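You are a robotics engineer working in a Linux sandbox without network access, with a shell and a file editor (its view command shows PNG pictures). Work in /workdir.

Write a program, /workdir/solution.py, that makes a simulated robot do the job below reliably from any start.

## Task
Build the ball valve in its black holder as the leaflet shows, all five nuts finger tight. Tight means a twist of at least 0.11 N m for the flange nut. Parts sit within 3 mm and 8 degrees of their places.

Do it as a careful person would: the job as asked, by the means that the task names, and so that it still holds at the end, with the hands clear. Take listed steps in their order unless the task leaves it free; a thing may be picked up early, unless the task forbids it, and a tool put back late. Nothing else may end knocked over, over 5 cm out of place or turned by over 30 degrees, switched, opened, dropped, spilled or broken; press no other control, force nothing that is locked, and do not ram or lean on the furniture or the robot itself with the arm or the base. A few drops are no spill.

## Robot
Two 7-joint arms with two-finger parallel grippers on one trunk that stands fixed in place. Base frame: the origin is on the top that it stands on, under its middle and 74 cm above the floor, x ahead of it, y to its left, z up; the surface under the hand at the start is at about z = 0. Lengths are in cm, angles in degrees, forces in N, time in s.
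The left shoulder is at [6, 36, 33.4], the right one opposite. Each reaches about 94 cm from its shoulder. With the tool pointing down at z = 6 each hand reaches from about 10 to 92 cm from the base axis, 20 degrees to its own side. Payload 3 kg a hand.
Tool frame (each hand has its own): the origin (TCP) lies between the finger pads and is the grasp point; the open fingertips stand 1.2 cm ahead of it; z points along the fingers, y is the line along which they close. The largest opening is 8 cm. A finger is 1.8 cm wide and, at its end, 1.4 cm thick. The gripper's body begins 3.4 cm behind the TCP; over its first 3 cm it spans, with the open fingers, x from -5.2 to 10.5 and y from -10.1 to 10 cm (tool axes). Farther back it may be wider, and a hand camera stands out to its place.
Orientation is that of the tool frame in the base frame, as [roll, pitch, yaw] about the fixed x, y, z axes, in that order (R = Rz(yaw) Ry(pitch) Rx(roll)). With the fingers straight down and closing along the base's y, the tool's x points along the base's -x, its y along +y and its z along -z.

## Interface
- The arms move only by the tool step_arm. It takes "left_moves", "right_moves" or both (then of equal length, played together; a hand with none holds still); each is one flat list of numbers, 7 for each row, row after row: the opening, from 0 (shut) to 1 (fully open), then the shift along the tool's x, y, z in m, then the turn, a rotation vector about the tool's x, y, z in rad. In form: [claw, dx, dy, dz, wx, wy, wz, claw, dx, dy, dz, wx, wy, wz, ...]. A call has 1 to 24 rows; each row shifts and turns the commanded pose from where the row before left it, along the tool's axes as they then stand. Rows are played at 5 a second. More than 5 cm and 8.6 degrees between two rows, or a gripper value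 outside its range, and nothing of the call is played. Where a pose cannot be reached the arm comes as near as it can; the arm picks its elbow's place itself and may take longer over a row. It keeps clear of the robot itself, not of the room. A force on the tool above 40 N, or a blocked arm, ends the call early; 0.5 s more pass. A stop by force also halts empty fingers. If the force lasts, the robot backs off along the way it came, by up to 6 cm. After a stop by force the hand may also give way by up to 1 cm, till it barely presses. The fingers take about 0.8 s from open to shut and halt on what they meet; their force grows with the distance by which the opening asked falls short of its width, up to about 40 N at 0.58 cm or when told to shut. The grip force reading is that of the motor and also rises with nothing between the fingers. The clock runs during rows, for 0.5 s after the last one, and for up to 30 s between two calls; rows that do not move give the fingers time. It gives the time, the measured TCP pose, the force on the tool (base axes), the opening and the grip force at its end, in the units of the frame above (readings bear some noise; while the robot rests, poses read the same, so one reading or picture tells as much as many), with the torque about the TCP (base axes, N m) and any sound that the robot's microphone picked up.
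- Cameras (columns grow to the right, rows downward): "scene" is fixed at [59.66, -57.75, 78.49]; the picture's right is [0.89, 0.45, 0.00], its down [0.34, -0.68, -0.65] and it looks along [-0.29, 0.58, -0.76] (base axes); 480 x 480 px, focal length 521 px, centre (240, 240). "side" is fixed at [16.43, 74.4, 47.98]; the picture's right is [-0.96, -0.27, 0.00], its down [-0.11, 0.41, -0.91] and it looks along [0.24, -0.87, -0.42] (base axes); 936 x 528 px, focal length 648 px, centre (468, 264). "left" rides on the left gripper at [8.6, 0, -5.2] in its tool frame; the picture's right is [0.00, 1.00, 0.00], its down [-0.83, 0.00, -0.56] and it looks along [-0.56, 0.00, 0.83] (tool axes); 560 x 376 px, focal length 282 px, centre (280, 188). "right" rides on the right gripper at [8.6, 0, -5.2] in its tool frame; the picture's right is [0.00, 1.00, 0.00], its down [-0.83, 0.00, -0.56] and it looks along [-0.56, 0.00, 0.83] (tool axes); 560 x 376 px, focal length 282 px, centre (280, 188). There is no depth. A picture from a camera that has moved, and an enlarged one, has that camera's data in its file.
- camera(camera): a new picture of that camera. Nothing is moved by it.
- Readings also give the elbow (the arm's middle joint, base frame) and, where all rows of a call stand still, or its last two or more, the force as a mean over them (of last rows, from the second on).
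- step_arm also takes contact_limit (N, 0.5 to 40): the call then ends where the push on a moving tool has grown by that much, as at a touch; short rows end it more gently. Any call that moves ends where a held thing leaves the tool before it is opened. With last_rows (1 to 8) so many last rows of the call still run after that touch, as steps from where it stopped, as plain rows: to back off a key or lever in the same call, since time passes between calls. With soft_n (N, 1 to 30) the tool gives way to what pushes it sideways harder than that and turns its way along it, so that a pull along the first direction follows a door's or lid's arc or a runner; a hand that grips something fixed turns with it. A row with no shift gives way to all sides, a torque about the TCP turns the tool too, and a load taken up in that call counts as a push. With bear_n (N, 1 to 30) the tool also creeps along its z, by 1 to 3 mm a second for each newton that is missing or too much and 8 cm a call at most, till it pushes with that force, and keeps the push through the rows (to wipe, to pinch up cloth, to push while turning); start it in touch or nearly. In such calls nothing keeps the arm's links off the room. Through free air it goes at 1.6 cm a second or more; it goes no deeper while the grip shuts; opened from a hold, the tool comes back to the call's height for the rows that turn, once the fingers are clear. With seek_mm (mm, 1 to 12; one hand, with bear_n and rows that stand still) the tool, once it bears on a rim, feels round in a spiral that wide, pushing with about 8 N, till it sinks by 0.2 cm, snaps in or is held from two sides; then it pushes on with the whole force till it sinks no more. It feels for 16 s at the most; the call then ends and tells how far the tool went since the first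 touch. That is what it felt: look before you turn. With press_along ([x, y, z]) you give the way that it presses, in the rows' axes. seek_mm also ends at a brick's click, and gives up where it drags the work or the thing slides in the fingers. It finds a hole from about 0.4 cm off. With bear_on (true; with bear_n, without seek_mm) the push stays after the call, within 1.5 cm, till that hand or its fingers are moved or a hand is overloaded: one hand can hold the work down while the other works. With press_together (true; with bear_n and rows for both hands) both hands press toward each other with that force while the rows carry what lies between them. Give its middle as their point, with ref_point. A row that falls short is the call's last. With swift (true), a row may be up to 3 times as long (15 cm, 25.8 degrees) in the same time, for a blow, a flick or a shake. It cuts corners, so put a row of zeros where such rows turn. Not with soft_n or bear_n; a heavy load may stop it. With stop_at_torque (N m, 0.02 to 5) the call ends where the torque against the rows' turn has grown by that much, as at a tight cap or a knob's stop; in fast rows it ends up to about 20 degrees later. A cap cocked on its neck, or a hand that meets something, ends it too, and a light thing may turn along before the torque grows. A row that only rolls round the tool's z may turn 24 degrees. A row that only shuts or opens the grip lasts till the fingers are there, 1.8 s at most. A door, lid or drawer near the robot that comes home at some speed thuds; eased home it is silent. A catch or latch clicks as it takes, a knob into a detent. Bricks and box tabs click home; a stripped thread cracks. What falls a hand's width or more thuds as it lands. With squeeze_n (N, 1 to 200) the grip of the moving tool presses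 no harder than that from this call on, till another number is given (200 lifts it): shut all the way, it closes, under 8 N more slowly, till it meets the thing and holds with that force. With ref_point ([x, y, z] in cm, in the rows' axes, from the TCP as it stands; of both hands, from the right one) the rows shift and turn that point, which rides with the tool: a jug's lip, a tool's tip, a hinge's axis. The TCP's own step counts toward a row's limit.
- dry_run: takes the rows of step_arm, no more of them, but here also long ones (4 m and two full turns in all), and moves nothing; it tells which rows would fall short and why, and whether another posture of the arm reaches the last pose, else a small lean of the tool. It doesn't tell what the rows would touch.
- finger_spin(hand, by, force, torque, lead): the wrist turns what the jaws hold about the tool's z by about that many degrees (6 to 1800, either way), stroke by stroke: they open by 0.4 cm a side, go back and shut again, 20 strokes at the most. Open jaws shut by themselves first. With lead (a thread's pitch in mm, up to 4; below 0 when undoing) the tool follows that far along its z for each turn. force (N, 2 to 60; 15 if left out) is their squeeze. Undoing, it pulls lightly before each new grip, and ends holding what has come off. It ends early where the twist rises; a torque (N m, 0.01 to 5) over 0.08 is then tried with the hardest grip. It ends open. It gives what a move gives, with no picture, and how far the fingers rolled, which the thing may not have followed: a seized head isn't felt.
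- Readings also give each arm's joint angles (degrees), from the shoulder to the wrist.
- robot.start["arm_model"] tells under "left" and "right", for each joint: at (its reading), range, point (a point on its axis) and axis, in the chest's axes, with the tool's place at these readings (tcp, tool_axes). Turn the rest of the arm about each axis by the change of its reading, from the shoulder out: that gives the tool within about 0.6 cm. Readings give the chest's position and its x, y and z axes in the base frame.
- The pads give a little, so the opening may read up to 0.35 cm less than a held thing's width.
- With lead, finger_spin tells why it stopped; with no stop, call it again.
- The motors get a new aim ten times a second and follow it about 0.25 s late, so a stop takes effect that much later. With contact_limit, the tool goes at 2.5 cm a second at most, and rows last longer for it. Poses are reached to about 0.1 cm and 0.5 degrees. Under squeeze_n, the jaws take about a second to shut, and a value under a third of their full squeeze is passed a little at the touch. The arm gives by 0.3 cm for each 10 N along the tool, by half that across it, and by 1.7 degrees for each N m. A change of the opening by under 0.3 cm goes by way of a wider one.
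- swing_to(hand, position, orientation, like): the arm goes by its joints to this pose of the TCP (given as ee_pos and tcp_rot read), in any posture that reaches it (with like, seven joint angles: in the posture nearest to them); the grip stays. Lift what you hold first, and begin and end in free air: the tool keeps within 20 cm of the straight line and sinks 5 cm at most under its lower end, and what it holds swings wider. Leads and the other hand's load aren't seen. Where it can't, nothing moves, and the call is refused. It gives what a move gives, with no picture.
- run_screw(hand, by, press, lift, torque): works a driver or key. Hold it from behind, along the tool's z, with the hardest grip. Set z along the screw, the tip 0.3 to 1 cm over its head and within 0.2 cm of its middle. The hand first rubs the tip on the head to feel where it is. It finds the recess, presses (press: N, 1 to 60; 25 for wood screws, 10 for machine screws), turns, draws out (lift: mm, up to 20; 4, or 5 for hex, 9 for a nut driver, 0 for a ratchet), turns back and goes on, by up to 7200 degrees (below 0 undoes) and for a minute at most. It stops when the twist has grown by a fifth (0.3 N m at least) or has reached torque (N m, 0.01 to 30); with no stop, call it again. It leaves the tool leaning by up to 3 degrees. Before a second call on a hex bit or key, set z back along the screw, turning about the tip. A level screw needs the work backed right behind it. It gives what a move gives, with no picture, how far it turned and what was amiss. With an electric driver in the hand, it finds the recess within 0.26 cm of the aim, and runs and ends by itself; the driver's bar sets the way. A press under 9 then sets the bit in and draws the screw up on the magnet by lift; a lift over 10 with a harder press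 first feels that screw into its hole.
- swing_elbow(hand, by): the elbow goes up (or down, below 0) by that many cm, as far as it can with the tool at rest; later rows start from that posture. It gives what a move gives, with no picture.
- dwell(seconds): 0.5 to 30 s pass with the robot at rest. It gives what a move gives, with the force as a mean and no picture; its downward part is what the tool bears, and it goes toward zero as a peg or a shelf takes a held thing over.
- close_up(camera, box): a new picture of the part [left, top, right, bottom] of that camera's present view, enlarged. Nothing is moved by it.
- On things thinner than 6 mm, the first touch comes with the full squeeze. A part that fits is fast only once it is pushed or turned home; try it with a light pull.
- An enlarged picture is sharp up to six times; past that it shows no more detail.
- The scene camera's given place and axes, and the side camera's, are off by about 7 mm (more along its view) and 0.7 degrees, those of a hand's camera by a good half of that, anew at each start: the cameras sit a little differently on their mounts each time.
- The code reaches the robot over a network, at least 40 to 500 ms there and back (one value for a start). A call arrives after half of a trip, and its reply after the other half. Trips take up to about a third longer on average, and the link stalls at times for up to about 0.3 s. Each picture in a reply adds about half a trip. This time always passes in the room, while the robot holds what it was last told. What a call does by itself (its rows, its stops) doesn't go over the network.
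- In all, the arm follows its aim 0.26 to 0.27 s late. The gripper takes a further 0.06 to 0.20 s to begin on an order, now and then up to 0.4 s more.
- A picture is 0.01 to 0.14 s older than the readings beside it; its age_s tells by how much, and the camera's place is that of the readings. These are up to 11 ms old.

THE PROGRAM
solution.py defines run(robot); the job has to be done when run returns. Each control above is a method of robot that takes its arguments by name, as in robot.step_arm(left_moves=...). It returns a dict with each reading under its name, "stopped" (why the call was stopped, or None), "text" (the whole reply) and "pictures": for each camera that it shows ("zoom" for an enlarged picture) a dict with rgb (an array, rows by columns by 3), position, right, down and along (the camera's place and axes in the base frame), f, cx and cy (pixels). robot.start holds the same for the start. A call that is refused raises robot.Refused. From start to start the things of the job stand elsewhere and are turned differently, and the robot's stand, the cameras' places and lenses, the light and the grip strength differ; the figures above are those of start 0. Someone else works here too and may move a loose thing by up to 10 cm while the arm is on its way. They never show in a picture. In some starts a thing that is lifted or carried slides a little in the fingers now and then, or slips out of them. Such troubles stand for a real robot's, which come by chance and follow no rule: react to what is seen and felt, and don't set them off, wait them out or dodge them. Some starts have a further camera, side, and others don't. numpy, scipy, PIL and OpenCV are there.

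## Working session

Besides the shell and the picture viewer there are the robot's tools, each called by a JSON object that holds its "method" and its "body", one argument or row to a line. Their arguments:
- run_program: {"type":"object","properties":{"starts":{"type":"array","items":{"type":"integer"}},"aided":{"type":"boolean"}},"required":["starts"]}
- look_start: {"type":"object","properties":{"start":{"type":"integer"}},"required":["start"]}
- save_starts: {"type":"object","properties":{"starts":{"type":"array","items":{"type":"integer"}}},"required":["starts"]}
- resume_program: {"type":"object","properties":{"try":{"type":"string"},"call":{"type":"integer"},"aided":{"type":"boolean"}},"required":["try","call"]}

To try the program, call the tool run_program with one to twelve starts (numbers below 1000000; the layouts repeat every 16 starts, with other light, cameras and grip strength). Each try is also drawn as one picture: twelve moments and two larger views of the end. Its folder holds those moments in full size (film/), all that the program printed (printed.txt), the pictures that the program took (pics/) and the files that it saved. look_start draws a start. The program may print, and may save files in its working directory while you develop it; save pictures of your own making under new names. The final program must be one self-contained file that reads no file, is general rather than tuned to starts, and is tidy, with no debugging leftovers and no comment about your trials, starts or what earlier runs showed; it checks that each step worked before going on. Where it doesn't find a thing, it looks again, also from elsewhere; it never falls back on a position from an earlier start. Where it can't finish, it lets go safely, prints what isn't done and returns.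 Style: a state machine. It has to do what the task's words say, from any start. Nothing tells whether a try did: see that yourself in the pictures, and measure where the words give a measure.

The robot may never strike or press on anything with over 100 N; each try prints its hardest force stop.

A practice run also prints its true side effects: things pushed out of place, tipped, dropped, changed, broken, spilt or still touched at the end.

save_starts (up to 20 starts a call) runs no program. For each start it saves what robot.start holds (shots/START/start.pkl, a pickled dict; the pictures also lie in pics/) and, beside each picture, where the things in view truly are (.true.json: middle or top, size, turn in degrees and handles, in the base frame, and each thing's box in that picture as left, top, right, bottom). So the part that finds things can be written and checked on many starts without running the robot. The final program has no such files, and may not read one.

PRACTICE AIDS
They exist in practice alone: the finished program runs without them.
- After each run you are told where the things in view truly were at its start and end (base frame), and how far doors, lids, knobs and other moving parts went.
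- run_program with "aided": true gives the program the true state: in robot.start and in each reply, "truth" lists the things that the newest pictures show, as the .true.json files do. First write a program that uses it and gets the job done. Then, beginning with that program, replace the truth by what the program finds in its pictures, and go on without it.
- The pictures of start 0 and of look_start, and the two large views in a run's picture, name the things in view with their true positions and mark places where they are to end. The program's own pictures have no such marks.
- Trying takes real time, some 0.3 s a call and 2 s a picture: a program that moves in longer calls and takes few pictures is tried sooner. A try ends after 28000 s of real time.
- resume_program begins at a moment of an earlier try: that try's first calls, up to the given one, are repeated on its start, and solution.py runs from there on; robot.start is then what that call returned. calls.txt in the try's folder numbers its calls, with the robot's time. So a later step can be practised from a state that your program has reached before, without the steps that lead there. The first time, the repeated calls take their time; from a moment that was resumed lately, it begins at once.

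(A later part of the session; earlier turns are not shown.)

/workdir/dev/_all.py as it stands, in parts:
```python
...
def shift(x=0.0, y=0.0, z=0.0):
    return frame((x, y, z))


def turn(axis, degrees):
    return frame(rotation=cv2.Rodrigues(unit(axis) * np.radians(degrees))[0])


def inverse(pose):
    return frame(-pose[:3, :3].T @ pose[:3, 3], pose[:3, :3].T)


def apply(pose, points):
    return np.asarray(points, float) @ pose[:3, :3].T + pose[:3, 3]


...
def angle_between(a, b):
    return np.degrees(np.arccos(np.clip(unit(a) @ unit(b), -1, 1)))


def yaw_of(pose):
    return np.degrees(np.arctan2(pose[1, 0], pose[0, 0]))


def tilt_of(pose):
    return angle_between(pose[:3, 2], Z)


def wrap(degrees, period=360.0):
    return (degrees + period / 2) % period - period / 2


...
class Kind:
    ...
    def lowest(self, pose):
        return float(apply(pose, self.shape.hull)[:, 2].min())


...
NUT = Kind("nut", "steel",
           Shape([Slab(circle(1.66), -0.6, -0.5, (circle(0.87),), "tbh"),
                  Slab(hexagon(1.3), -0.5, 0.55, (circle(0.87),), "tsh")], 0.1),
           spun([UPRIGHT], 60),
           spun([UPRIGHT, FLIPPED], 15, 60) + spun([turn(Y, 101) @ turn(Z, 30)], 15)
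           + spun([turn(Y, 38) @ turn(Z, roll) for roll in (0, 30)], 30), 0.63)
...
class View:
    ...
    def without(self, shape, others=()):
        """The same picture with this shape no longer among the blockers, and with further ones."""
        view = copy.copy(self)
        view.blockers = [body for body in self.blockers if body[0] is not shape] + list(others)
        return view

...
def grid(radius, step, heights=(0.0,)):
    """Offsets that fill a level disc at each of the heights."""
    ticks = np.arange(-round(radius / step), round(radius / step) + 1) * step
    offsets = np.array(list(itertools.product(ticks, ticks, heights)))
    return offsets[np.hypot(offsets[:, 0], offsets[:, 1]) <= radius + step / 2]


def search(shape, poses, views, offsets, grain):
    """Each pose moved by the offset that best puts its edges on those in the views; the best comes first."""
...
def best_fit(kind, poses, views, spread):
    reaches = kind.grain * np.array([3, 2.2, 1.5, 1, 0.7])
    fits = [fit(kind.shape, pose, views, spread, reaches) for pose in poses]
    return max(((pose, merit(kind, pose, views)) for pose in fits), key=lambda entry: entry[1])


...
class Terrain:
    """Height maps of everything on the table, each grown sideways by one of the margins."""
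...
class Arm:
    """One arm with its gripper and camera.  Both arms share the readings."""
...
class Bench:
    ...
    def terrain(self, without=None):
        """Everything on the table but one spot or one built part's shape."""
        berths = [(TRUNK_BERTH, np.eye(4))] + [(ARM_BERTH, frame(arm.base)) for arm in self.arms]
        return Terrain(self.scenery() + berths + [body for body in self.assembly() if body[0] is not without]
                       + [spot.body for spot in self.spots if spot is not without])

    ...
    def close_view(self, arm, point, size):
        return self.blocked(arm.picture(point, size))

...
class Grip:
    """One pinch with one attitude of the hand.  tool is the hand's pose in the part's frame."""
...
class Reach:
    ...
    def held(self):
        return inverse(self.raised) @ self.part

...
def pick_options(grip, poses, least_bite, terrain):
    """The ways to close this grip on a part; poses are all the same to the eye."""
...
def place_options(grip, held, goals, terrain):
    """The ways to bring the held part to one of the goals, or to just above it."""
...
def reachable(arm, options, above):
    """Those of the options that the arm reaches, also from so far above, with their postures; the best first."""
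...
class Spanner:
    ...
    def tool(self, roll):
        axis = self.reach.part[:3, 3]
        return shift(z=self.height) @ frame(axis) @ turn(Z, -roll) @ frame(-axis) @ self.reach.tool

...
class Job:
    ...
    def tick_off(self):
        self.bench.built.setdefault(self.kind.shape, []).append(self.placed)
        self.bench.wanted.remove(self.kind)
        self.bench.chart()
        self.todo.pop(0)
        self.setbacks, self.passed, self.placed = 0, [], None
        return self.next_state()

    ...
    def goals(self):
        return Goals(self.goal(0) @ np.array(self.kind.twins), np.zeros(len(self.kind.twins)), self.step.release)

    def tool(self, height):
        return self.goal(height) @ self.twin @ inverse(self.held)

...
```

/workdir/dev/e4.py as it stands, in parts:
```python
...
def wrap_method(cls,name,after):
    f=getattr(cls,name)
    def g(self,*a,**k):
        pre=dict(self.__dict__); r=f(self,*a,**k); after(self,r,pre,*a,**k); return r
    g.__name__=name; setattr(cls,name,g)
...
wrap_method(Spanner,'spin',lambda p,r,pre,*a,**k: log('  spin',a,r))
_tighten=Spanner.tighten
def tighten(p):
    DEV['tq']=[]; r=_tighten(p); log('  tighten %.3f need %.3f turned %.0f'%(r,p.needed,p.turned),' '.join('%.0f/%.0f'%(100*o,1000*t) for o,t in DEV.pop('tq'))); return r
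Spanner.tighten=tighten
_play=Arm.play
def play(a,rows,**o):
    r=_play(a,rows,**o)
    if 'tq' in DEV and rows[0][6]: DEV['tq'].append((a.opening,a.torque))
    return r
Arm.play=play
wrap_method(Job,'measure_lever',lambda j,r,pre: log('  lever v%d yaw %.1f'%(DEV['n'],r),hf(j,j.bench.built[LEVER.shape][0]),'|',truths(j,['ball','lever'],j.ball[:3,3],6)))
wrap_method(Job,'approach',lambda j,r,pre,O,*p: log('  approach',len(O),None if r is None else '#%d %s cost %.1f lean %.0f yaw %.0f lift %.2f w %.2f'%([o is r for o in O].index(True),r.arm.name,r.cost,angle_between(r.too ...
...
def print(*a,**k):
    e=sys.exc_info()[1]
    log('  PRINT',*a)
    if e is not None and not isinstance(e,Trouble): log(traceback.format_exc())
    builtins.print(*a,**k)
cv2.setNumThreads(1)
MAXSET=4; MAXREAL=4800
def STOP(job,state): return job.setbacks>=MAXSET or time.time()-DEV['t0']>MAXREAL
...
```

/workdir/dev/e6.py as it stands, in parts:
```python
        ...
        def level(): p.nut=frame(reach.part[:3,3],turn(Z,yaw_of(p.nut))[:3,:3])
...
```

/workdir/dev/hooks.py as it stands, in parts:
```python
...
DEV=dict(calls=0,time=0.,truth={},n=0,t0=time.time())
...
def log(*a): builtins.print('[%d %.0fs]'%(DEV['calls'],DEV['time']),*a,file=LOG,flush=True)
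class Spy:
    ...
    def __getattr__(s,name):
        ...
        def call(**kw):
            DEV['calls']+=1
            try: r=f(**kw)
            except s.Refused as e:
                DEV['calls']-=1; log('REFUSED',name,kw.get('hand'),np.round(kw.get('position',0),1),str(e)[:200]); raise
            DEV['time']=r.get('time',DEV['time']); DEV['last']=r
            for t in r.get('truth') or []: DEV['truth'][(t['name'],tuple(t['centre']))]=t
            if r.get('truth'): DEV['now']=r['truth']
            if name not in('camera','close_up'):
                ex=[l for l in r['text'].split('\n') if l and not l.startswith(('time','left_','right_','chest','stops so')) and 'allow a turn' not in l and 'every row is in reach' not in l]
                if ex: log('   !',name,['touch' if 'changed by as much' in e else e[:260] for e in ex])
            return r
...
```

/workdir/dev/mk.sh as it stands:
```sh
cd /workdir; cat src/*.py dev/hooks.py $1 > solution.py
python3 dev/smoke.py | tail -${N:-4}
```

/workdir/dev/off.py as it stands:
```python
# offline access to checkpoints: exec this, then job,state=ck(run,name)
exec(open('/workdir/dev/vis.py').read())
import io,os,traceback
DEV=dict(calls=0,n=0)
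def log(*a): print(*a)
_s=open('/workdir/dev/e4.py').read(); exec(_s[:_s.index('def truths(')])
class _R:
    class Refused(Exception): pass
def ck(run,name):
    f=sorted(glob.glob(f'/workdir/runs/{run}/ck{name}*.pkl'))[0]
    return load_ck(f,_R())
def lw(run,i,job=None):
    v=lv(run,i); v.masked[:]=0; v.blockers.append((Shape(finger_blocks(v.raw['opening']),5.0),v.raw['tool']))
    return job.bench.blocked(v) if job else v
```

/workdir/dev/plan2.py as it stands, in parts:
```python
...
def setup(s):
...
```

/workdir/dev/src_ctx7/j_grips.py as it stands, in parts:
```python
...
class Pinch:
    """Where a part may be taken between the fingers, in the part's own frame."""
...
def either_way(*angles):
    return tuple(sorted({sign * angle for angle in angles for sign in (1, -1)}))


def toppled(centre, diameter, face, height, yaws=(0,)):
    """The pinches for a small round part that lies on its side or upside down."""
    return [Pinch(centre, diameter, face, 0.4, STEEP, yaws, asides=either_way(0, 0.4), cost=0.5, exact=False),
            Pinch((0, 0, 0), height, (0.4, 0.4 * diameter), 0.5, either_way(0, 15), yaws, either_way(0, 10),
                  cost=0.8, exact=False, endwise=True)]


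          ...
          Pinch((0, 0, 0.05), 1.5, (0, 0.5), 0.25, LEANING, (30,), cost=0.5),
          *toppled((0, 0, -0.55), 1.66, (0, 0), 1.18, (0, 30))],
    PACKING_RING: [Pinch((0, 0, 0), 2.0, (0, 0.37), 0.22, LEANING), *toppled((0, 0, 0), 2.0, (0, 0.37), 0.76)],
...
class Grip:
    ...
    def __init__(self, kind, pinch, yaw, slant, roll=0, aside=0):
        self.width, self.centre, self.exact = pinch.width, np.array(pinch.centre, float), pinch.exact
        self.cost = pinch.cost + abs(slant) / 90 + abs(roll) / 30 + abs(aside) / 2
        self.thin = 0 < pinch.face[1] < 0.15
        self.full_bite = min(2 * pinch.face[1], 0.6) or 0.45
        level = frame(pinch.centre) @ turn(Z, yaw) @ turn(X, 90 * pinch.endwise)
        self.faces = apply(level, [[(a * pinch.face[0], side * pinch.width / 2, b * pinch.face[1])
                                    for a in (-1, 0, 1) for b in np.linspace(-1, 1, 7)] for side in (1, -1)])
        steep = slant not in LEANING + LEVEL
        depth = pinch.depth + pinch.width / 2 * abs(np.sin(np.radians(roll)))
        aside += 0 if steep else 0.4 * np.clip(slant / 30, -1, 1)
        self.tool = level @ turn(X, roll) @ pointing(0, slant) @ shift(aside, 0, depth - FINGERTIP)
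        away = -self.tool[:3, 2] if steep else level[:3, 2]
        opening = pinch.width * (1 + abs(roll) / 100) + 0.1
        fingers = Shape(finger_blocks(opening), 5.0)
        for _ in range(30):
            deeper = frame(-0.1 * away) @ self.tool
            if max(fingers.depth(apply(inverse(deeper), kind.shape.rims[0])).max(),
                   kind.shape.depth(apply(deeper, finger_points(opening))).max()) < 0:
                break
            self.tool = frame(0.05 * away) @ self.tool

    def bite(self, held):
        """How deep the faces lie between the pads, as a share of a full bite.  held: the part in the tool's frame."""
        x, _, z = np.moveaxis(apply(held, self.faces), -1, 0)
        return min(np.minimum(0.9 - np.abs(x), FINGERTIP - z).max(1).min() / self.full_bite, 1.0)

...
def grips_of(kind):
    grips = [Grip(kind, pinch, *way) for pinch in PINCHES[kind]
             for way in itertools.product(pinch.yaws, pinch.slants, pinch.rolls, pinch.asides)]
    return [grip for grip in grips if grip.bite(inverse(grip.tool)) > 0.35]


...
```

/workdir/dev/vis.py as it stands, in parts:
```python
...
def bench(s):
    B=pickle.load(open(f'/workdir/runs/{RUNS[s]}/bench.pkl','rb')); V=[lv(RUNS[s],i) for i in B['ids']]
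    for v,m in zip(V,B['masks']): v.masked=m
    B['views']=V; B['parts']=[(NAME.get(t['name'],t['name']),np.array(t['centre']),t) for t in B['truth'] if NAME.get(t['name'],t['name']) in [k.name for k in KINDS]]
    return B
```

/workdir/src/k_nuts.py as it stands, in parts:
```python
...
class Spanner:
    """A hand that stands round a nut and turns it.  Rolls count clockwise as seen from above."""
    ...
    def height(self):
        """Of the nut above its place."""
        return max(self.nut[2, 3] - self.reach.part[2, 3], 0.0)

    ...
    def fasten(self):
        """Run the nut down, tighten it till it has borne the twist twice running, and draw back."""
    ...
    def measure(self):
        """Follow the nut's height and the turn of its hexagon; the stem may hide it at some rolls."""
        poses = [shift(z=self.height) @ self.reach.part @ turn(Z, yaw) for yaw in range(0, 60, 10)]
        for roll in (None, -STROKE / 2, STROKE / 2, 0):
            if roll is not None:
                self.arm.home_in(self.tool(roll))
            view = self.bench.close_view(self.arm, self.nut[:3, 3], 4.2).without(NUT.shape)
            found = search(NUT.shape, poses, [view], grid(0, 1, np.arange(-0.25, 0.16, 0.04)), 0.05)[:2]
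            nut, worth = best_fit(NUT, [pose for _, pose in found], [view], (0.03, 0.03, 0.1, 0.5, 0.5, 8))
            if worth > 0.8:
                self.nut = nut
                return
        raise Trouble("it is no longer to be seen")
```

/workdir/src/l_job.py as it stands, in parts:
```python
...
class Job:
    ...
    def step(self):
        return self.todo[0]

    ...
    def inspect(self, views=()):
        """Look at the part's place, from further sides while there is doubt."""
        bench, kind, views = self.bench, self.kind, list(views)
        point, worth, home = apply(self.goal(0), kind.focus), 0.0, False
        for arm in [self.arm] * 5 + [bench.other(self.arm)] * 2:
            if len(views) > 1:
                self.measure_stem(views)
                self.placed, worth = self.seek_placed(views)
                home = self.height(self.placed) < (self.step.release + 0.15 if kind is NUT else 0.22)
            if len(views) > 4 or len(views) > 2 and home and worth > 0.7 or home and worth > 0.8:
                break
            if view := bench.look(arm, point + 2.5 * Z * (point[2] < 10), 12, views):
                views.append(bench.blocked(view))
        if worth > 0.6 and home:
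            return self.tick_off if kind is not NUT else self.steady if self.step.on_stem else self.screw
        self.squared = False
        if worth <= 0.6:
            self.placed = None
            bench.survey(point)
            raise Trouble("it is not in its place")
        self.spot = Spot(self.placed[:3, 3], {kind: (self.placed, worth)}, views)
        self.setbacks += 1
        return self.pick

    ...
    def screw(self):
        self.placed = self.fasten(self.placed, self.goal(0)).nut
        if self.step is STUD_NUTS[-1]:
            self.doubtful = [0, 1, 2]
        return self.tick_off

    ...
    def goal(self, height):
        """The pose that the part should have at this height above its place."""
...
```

```bash
cd /workdir && export OMP_NUM_THREADS=1 && python3 - <<'E'
from dev.sub import sub
f='src/k_nuts.py'
sub(f,'''            view = self.bench.close_view(self.arm, self.nut[:3, 3], 4.2).without(NUT.shape)
            found = search(NUT.shape, poses, [view], grid(0, 1, np.arange(-0.25, 0.16, 0.04)), 0.05)[:2]
            nut, worth = best_fit(NUT, [pose for _, pose in found], [view], (0.03, 0.03, 0.1, 0.5, 0.5, 8))
''','''            view = self.bench.close_view(self.arm, self.nut[:3, 3], 4.2).without(NUT.shape)
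            offsets = grid(0 if roll is None else 0.16, 0.08, np.arange(-0.25, 0.16, 0.04))
            found = search(NUT.shape, poses, [view], offsets, 0.05)[:2]
            nut, worth = best_fit(NUT, [pose for _, pose in found], [view], (0.03, 0.03, 0.1, 0.5, 0.5, 8))
''')
f='src/l_job.py'
sub(f,'''                home = self.height(self.placed) < (self.step.release + 0.15 if kind is NUT else 0.22)
''','''                home = self.height(self.placed) < (self.step.release + 0.15 if kind is NUT else 0.22) \\
                    and tilt_of(self.placed) < 11
''')
sub(f,'''        self.placed = self.fasten(self.placed, self.goal(0)).nut
''','''        home = self.goal(0)
        if self.step.on_stem:
            home[:2, 3] = (home + self.placed)[:2, 3] / 2
        self.placed = self.fasten(self.placed, home).nut
''')
f='dev/e4.py'
s=open(f).read(); a=s.index('_tighten=Spanner.tighten'); b=s.index("wrap_method(Job,'measure_lever'")
s=s[:a]+'''_tighten=Spanner.tighten
def tighten(p):
    DEV['tq']=[]; r=_tighten(p); log('  tighten',r,'need %.3f given %.0f'%(p.needed,p.given),*DEV.pop('tq')); return r
Spanner.tighten=tighten
_play=Arm.play
def play(a,rows,**o):
    y=yaw_of(a.pose); r=_play(a,rows,**o)
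    if 'tq' in DEV and 'stop_at_torque' in o: DEV['tq'].append('rolled %.1f open %.2f G %.0f F %s'%(wrap(y-yaw_of(a.pose)),a.opening,a.readings[a.name+'_grasp_force'],a.readings[a.name+'_contact_force']))
    return r
Arm.play=play
'''+s[b:]
s=s.replace('MAXSET=4; MAXREAL=4800','MAXSET=6; MAXREAL=4800')
open(f,'w').write(s)
sub('dev/hooks.py',"['touch' if 'changed by as much' in e else","['touch' if 'changed by as much' in e or 'torque grew' in e else")
E
cat dev/plan4.py; (python3 dev/plan4.py 0 1 2 3 4 5 6 7 > /tmp/p1.txt 2>&1 & python3 dev/plan4.py 8 9 10 11 12 13 14 15 > /tmp/p2.txt 2>&1; wait; cut -c1-330 /tmp/p1.txt /tmp/p2.txt)
```

```text
exec(open('/workdir/dev/plan2.py').read().split("if __name__")[0])
C=pickle.load(open('dev/cal012.pkl','rb'))
KK={'seat':SEAT,'ball':BALL,'thrust':THRUST_WASHER,'gasket':GASKET,'bonnet':BONNET,'nut':NUT,'ring':PACKING_RING,'bush':BUSH,'lever':LEVER,'steel':STEEL_WASHER}
def real(s):
    j=setup(s); b=j.bench; M,H=C[s]; tr=pickle.load(open(f'runs/012_start{s}/truth.pkl','rb'))
    for k,t in enumerate(tr):
        F=sorted(glob.glob(f'runs/012_start{s}/part_*_{k}_?.pkl'))
        if len(F)<2 or not t['tilt']: continue
        V=[load(f) for f in F]
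        for v in V: v.pose=v.reported@M[v.raw['hand']]; v.blockers=[(RACKS,H)]
        K=KK[F[0].split('_')[-3]]; sp=min([x for x in b.spots if x.kind is K],key=lambda x:np.linalg.norm(x.point-t['centre']))
        p=sp.point if not(K is BALL and t['tilt']>50) else np.array(t['centre'])+[-3.4,0,0]
        sp.guesses={K:locate(K,V,p,1.,b.ground)}; sp.point=sp.pose[:3,3]
    return j
def walk(j,s):
    b=j.bench; out=[]; t0=time.time(); b.calibrated=True
    while j.todo:
        K=j.kind; sp=[x for x in b.spots if x.kind is K]
        if K is LEVER: O=squaring_options(b,j.ball); out.append('square %d %s'%(len(O),O and '%.1f lift %.2f'%(O[0].cost,O[0].lift)))
        if sp:
            j.spot=sp=sp[0]; chain=[]
            for it in range(4):
                t1=time.time(); P=[]
                for n,(P,onward) in enumerate(j.ways_to_pick()):
                    if P: break
                if not P: chain.append('NONE %s'%apply(inverse(b.holder),sp.point).round()); break
                p=P[0]
                if n or it or tilt_of(sp.pose)>2 or p.cost>2.5: chain.append('t%d w%d %d/%.1f%s l%d bite%.1f %.0fs'%(tilt_of(sp.pose),n,len(P),p.cost,p.arm.name[0],angle_between(p.tool[:3,2],-Z),p.grip.bite(p.held),time.time()-t1))
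                if onward==j.carry: break
                T=b.terrain(sp); O=reachable(p.arm,cheapest(place_options(p.grip,p.held,b.resting_places(K,p.arm,T),T),150),6)
                if not O: chain.append('NOPLACE'); break
                Q=O[0].part; chain.append('>t%d drop%.1f at%s'%(tilt_of(Q),O[0].lift,apply(inverse(b.holder),Q[:3,3])[:2].round()))
                if 5<tilt_of(Q)<40: Q=align(Q[:3,2],Z)@frame(rotation=Q[:3,:3]); Q=shift(*O[0].part[:2,3],K.lowest(O[0].part)-K.lowest(Q))@Q
                sp.guesses={K:(Q,1.)}; sp.point=Q[:3,3]
            if chain: out.append(K.name[:4]+' '+' '.join(chain))
            b.spots.remove(sp)
        j.placed=j.goal(0)
        if K is NUT and j.step.on_stem:
            O=steadying_options(b,b.holder@lever_place(0,3.5)); out.append('steady '+str([(o.arm.name[0],int(round(angle_between(o.tool[:3,2],-Z))*np.sign(o.tool[2,0])),int(o.arm.chain.margin(o.joints)),round(o.grip.width,1)) for o in O[:2]]))
        if K is NUT:
            O=spin_options(b,shift(z=.8)@j.placed,j.placed)
            if not O or O[0].cost>1.5: out.append('spin %d %s'%(len(O),O and round(O[0].cost,1)))
        j.tick_off()
    print(s,'%.0fs'%(time.time()-t0),' | '.join(out))
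if __name__=='__main__':
    for s in [int(a) for a in sys.argv[1:]]: walk(real(s) if s in C else setup(s),s)
0 10s spin 2 1.7 | spin 2 1.7 | square 4 0.1 lift 0.02 | steady [('r', -58, 17, np.float64(1.9)), ('r', -49, 18, np.float64(1.9))]
1 16s spin 2 1.8 | spin 2 2.1 | spin 2 1.7 | nut t0 w2 1/3.7l l29 bite0.4 0s | spin 2 1.7 | pack t40 w0 2/2.6r l10 bite0.8 0s | square 4 0.3 lift 0.02 | nut t99 w1 6/5.2l l16 bite1.0 1s >t101 drop0.0 at[20. -8.] t101 w1 6/4.4l l10 bite1.0 2s >t101 drop0.0 at[20. -8.] t101 w1 6/4.4l l10 bite1.0 2s >t101 drop0.0 at[20. -8.] t101 w
2 11s gask t6 w0 1/2.1r l5 bite1.0 1s | bonn t5 w0 6/1.0l l5 bite1.0 3s | spin 4 1.6 | spin 2 1.9 | glan t32 w0 4/1.4l l3 bite1.0 0s | square 4 0.2 lift 0.02 | steady [('r', -58, 36, np.float64(1.9)), ('r', -48, 32, np.float64(1.9))]
3 12s spin 2 1.7 | spin 2 2.1 | nut t101 w3 1/7.1l l31 bite0.4 0s >t101 drop0.1 at[-43.  20.] t101 w1 6/3.9l l18 bite0.9 2s >t29 drop0.6 at[-45.   5.] t0 w0 6/1.7l l19 bite1.0 0s | spin 2 1.6 | spin 2 1.8 | square 4 0.3 lift 0.02 | steady [('r', -58, 15, np.float64(1.9)), ('r', -49, 17, np.float64(1.9))] | spin 4 1.6
4 9s spin 2 1.7 | spin 2 1.6 | spin 2 1.7 | square 4 0.2 lift 0.02 | steady [('r', -58, 21, np.float64(1.9)), ('r', -49, 23, np.float64(1.9))]
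5 14s nut t101 w1 3/5.2l l31 bite1.0 1s >t101 drop0.0 at[-45.  12.] t101 w1 6/3.9l l18 bite0.9 2s >t29 drop0.6 at[-45.  -5.] t0 w0 6/1.8l l19 bite1.0 1s | spin 2 1.8 | spin 2 2.1 | spin 2 1.7 | spin 2 1.7 | square 4 0.3 lift 0.02 | stee t0 w0 3/2.6l l7 bite0.8 0s | nut t101 w1 2/4.4l l44 bite0.9 1s >t29 drop0.6 at[-45.  12.] t0 
6 17s gask t11 w0 5/3.1r l3 bite1.0 2s | nut t96 w1 3/8.1l l23 bite0.9 1s >t101 drop0.0 at[-45.   5.] t101 w1 6/5.7l l31 bite1.0 3s >t101 drop0.0 at[-42.  20.] t101 w1 6/3.9l l18 bite0.9 2s >t29 drop0.6 at[-45.   5.] t0 w0 6/1.6l l19 bite1.0 0s | spin 2 1.7 | spin 2 2.1 | nut t41 w0 3/3.0l l19 bite0.8 0s | spin 2 1.7 | nut t37 w
7 9s spin 2 1.7 | spin 2 2.1 | spin 2 1.7 | spin 2 1.8 | square 4 0.4 lift 0.02 | steady [('r', -58, 15, np.float64(1.9)), ('r', -48, 17, np.float64(1.9))] | spin 4 1.6
8 10s nut t0 w0 2/2.9l l9 bite0.7 0s | spin 2 1.7 | spin 2 1.7 | square 4 0.1 lift 0.02 | steady [('r', -58, 17, np.float64(1.9)), ('r', -49, 18, np.float64(1.9))]
9 8s spin 2 1.7 | spin 2 1.6 | spin 2 1.7 | square 4 0.1 lift 0.02 | steady [('r', -58, 21, np.float64(1.9)), ('r', -49, 23, np.float64(1.9))]
10 8s spin 2 1.8 | nut t0 w0 6/2.9l l29 bite1.0 1s | spin 2 1.8 | square 4 0.1 lift 0.02 | steady [('r', -58, 11, np.float64(3.0)), ('r', -58, 15, np.float64(3.8))]
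11 8s ball t99 w0 1/5.3l l36 bite0.6 0s | gask t11 w0 6/3.7r l2 bite0.9 1s | spin 2 1.7 | spin 2 1.7 | spin 2 1.7 | square 4 0.2 lift 0.02 | leve t7 w0 3/2.0l l7 bite1.0 0s | steady [('r', -58, 21, np.float64(1.9)), ('r', -48, 23, np.float64(1.9))]
12 8s spin 2 1.7 | spin 2 1.7 | spin 2 1.7 | glan t44 w0 2/2.0l l14 bite1.0 0s | square 4 0.2 lift 0.02 | steady [('r', -58, 21, np.float64(1.9)), ('r', -49, 23, np.float64(1.9))]
13 10s nut t42 w0 2/3.1r l21 bite0.6 0s | spin 2 2.1 | spin 2 1.6 | spin 1 2.2 | spin 2 1.7 | pack t0 w0 4/4.0r l29 bite0.7 1s | square 4 0.4 lift 0.02 | leve t0 w0 5/3.3r l0 bite1.0 1s | steady [('r', -58, 13, np.float64(1.9)), ('r', -69, 16, np.float64(1.9))] | spin 4 1.7
14 16s gask t0 w0 6/2.5l l7 bite1.0 1s | spin 2 1.8 | nut t0 w0 6/2.7r l20 bite1.0 0s | spin 2 2.1 | spin 2 1.7 | spin 2 1.7 | square 4 0.3 lift 0.02 | nut t101 w1 4/5.4l l31 bite1.0 1s >t101 drop0.0 at[20. -8.] t101 w1 6/4.5l l10 bite1.0 3s >t101 drop0.0 at[20. -8.] t101 w1 6/4.5l l10 bite1.0 2s >t101 drop0.0 at[20. -8.] t101 w
15 9s spin 4 1.6 | spin 2 1.9 | square 4 0.2 lift 0.02 | steady [('r', -58, 36, np.float64(1.9)), ('r', -49, 32, np.float64(1.9))]
```

```bash
cd /workdir && export OMP_NUM_THREADS=1 && python3 - <<'E'
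from dev.sub import sub
f='src/j_grips.py'
sub(f,'''          *toppled((0, 0, -0.55), 1.66, (0, 0), 1.18, (0, 30))],''','''          Pinch((0, 0, 0.05), 1.5, (0, 0.5), 0.45, either_way(52, 56, 60, 64, 68, 72), (30,), cost=0.5),
          *toppled((0, 0, -0.55), 1.66, (0, 0), 1.18, (0, 30))],''')
sub(f,'''        away = -self.tool[:3, 2] if steep else level[:3, 2]''','''        away = -self.tool[:3, 2] if steep and not pinch.exact else level[:3, 2]''')
E
python3 - <<'E'
exec(open('/workdir/dev/off.py').read())
for g in grips_of(NUT):
    if g.exact and g.cost>1: print(round(angle_between(g.tool[:3,2],-Z)),g.tool[:3,3].round(2),'x',g.tool[:3,0].round(1),'bite %.2f'%g.bite(inverse(g.tool)),apply(inverse(g.tool),[[0,.75,-.45],[0,.75,.55],[0,.83,-.55]])[:,::2].round(2).tolist())
E
(python3 dev/plan4.py 1 3 5 > /tmp/p1.txt 2>&1 & python3 dev/plan4.py 6 14 13 > /tmp/p2.txt 2>&1; wait; cat /tmp/p1.txt /tmp/p2.txt | sed 's/spin [0-9] [0-9.]* | //g; s/steady.*//' | cut -c1-530 )
```

```text
72 [-0.62 -0.36  0.83] x [-0.3 -0.2 -1. ] bite 0.72 [[0.88, 1.43], [-0.07, 1.12], [0.97, 1.5]]
68 [-0.6  -0.35  0.93] x [-0.3 -0.2 -0.9] bite 0.69 [[0.88, 1.51], [-0.05, 1.14], [0.96, 1.58]]
64 [-0.58 -0.34  0.98] x [-0.4 -0.2 -0.9] bite 0.68 [[0.82, 1.57], [-0.07, 1.13], [0.9, 1.65]]
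60 [-0.56 -0.32  1.03] x [-0.4 -0.2 -0.9] bite 0.67 [[0.77, 1.62], [-0.1, 1.12], [0.83, 1.71]]
56 [-0.54 -0.31  1.02] x [-0.5 -0.3 -0.8] bite 0.70 [[0.66, 1.65], [-0.17, 1.09], [0.72, 1.74]]
52 [-0.51 -0.3   1.06] x [-0.5 -0.3 -0.8] bite 0.70 [[0.6, 1.69], [-0.19, 1.08], [0.65, 1.79]]
52 [0.51 0.3  1.06] x [-0.5 -0.3  0.8] bite 0.70 [[-1.06, 1.1], [-0.27, 0.49], [-1.16, 1.13]]
56 [0.54 0.31 1.02] x [-0.5 -0.3  0.8] bite 0.70 [[-1.08, 1.03], [-0.25, 0.47], [-1.19, 1.05]]
60 [0.56 0.32 1.03] x [-0.4 -0.3  0.9] bite 0.67 [[-1.14, 0.98], [-0.27, 0.48], [-1.25, 0.99]]
64 [0.58 0.34 0.98] x [-0.4 -0.2  0.9] bite 0.68 [[-1.15, 0.9], [-0.25, 0.46], [-1.26, 0.9]]
68 [0.6  0.35 0.93] x [-0.3 -0.2  0.9] bite 0.69 [[-1.16, 0.81], [-0.23, 0.44], [-1.27, 0.81]]
72 [0.62 0.36 0.83] x [-0.3 -0.2  1. ] bite 0.72 [[-1.11, 0.72], [-0.16, 0.41], [-1.22, 0.71]]
1 16s nut t0 w0 2/4.9l l51 bite0.7 0s | pack t40 w0 2/2.6r l10 bite0.8 0s | square 4 0.3 lift 0.02 | nut t99 w1 6/5.2l l16 bite1.0 1s >t101 drop0.0 at[20. -8.] t101 w1 6/4.4l l10 bite1.0 2s >t101 drop0.0 at[20. -8.] t101 w1 6/4.4l l10 bite1.0 2s >t101 drop0.0 at[20. -8.] t101 w1 6/4.4l l10 bite1.0 2s >t101 drop0.0 at[20. -8.] | 
3 14s nut t101 w3 1/7.1l l31 bite0.4 0s >t101 drop0.1 at[-43.  20.] t101 w1 6/3.9l l18 bite0.9 2s >t29 drop0.6 at[-45.   5.] t0 w0 6/1.7l l19 bite1.0 0s | square 4 0.3 lift 0.02 | 
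5 16s nut t101 w1 3/5.2l l31 bite1.0 2s >t101 drop0.0 at[-45.  12.] t101 w1 6/3.9l l18 bite0.9 2s >t29 drop0.6 at[-45.  -5.] t0 w0 6/1.8l l19 bite1.0 1s | square 4 0.3 lift 0.02 | stee t0 w0 3/2.6l l7 bite0.8 0s | nut t101 w1 2/4.4l l44 bite0.9 1s >t29 drop0.6 at[-45.  12.] t0 w0 6/0.8l l0 bite1.0 0s | 
6 17s gask t11 w0 5/3.1r l3 bite1.0 2s | nut t96 w1 3/8.1l l23 bite0.9 1s >t101 drop0.0 at[-45.   5.] t101 w1 6/5.7l l31 bite1.0 2s >t101 drop0.0 at[-42.  20.] t101 w1 6/3.9l l18 bite0.9 2s >t29 drop0.6 at[-45.   5.] t0 w0 6/1.6l l19 bite1.0 0s | nut t41 w0 3/3.0l l19 bite0.8 0s | nut t37 w0 6/1.9l l9 bite1.0 0s | square 4 0.3 lift 0.02 | leve t21 w1 2/2.6l l9 bite0.7 1s >t0 drop0.5 at[-30.  23.] t0 w0 3/0.2l l0 bite1.0 0s | 
14 19s gask t0 w0 6/2.5l l7 bite1.0 1s | nut t0 w0 6/2.7r l20 bite1.0 0s | square 4 0.3 lift 0.02 | nut t101 w1 4/5.4l l31 bite1.0 1s >t101 drop0.0 at[20. -8.] t101 w1 6/4.5l l10 bite1.0 3s >t101 drop0.0 at[20. -8.] t101 w1 6/4.5l l10 bite1.0 3s >t101 drop0.0 at[20. -8.] t101 w1 6/4.5l l10 bite1.0 2s >t101 drop0.0 at[20. -8.] | 
13 9s nut t42 w0 2/3.1r l21 bite0.6 0s | pack t0 w0 4/4.0r l29 bite0.7 1s | square 4 0.4 lift 0.02 | leve t0 w0 5/3.3r l0 bite1.0 1s | 
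```

```bash
cd /workdir && export OMP_NUM_THREADS=1 && python3 - <<'E'
exec(open('/workdir/dev/plan4.py').read().split("def walk")[0])
j=setup(4); b=j.bench
for _ in range(6): j.placed=j.goal(0); j.tick_off()
T=Terrain([]); R=turn(Y,101)@turn(Z,30); P=shift(40,0,-NUT.lowest(R))@R; print(P[:3,3])
terr=b.terrain()
for g in grips_of(NUT):
    if g.exact and g.cost>1:
        O=pick_options(g,P@np.array(NUT.twins),-9,T); O=[o for o in O if abs(o.tool[2,1])<.1]
        for o in O[:1]:
            Q=place_options(g,o.held,j.goals(),terr)
            print(round(angle_between(g.tool[:3,2],-Z)),'camera up' if g.tool[2,0]>0 else 'camera down','lean %.0f lift %.2f bite %.2f'%(angle_between(o.tool[:3,2],-Z),o.lift,g.bite(o.held)),'tip',apply(o.tool,[[.9,0,1.2],[-.9,0,1.2]])[:,2].round(2),'places',len(Q),[len(reachable(a,Q,4)) for a in b.arms])
E
```

```text
[40.     0.     0.743]
72 camera down lean 29 lift 0.28 bite 0.31 tip [ 0.67 -0.2 ] places 2 [1, 1]
68 camera down lean 33 lift 0.33 bite 0.23 tip [ 0.73 -0.25] places 2 [1, 1]
64 camera down lean 37 lift 0.36 bite 0.20 tip [ 0.8  -0.28] places 2 [1, 1]
60 camera down lean 41 lift 0.39 bite 0.17 tip [ 0.87 -0.31] places 2 [1, 1]
56 camera down lean 45 lift 0.41 bite 0.22 tip [ 0.95 -0.33] places 2 [1, 1]
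52 camera down lean 49 lift 0.43 bite 0.23 tip [ 1.01 -0.35] places 2 [1, 1]
52 camera up lean 49 lift 4.05 bite -3.72 tip [-0.35  1.01] places 4 [4, 3]
56 camera up lean 45 lift 3.24 bite -3.12 tip [-0.33  0.95] places 2 [2, 1]
60 camera up lean 41 lift 2.43 bite -2.39 tip [-0.31  0.87] places 2 [2, 1]
64 camera up lean 37 lift 1.60 bite -1.45 tip [-0.28  0.8 ] places 2 [2, 1]
68 camera up lean 33 lift 0.75 bite -0.37 tip [-0.25  0.73] places 2 [2, 1]
72 camera up lean 29 lift 0.28 bite 0.31 tip [-0.2   0.67] places 2 [2, 1]
```

```bash
cd /workdir && export OMP_NUM_THREADS=1 && python3 - <<'E'
exec(open('/workdir/dev/plan4.py').read().split("def walk")[0])
j=setup(4); b=j.bench
for _ in range(6): j.placed=j.goal(0); j.tick_off()
T=Terrain([]); R=turn(Y,101)@turn(Z,30); P=shift(40,0,-NUT.lowest(R))@R
terr=b.terrain()
for depth in (.1,.2,.3,.45):
  for cz in (0.05,):
    pin=Pinch((0,0,cz),1.5,(0,.5),depth,(),(30,))
    for sl in (-80,-76,-72,-66,-60,72,76,80):
        g=Grip(NUT,pin,30,sl); O=pick_options(g,P@np.array(NUT.twins),-9,T); O=[o for o in O if abs(o.tool[2,1])<.1]
        for o in O[:1]:
            L=apply(o.held@turn(Z,30),[[0,.75,z] for z in np.linspace(-.5,.55,22)]); ins=np.minimum(.9-abs(L[:,0]),1.2-L[:,2])
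            print('d%.1f %d %s l%.0f up%.2f b%.2f len%.2f'%(depth,sl,'U' if g.tool[2,0]>0 else 'D',angle_between(o.tool[:3,2],-Z),o.lift,g.bite(o.held),(ins>.05).sum()*.05),end=' | ')
    print()
E
```

```text
d0.1 -80 D l21 up0.00 b0.17 len0.30 | d0.1 -76 D l25 up0.00 b0.19 len0.30 | d0.1 -72 D l29 up0.00 b0.19 len0.25 | d0.1 -66 D l35 up0.00 b0.37 len0.45 | d0.1 -60 D l41 up0.04 b0.41 len0.40 | d0.1 72 U l29 up0.00 b0.19 len0.25 | d0.1 76 U l25 up0.00 b0.19 len0.30 | d0.1 80 U l21 up0.00 b0.17 len0.30 | 
d0.2 -80 D l21 up0.00 b0.33 len0.90 | d0.2 -76 D l25 up0.00 b0.33 len0.65 | d0.2 -72 D l29 up0.05 b0.26 len0.35 | d0.2 -66 D l35 up0.12 b0.17 len0.15 | d0.2 -60 D l41 up0.14 b0.37 len0.35 | d0.2 72 U l29 up0.05 b0.26 len0.35 | d0.2 76 U l25 up0.00 b0.33 len0.65 | d0.2 80 U l21 up0.00 b0.33 len0.90 | 
d0.3 -80 D l21 up0.04 b0.43 len0.90 | d0.3 -76 D l25 up0.09 b0.36 len0.70 | d0.3 -72 D l29 up0.14 b0.29 len0.45 | d0.3 -66 D l35 up0.20 b0.22 len0.25 | d0.3 -60 D l41 up0.26 b0.17 len0.15 | d0.3 72 U l29 up0.14 b0.29 len0.45 | d0.3 76 U l25 up0.09 b0.36 len0.70 | d0.3 80 U l21 up0.04 b0.43 len0.90 | 
d0.5 -80 D l21 up0.18 b0.46 len0.95 | d0.5 -76 D l25 up0.24 b0.37 len0.75 | d0.5 -72 D l29 up0.28 b0.31 len0.45 | d0.5 -66 D l35 up0.35 b0.21 len0.20 | d0.5 -60 D l41 up0.39 b0.17 len0.15 | d0.5 72 U l29 up0.28 b0.31 len0.45 | d0.5 76 U l25 up0.24 b0.37 len0.75 | d0.5 80 U l21 up0.18 b0.46 len0.95 | 
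```

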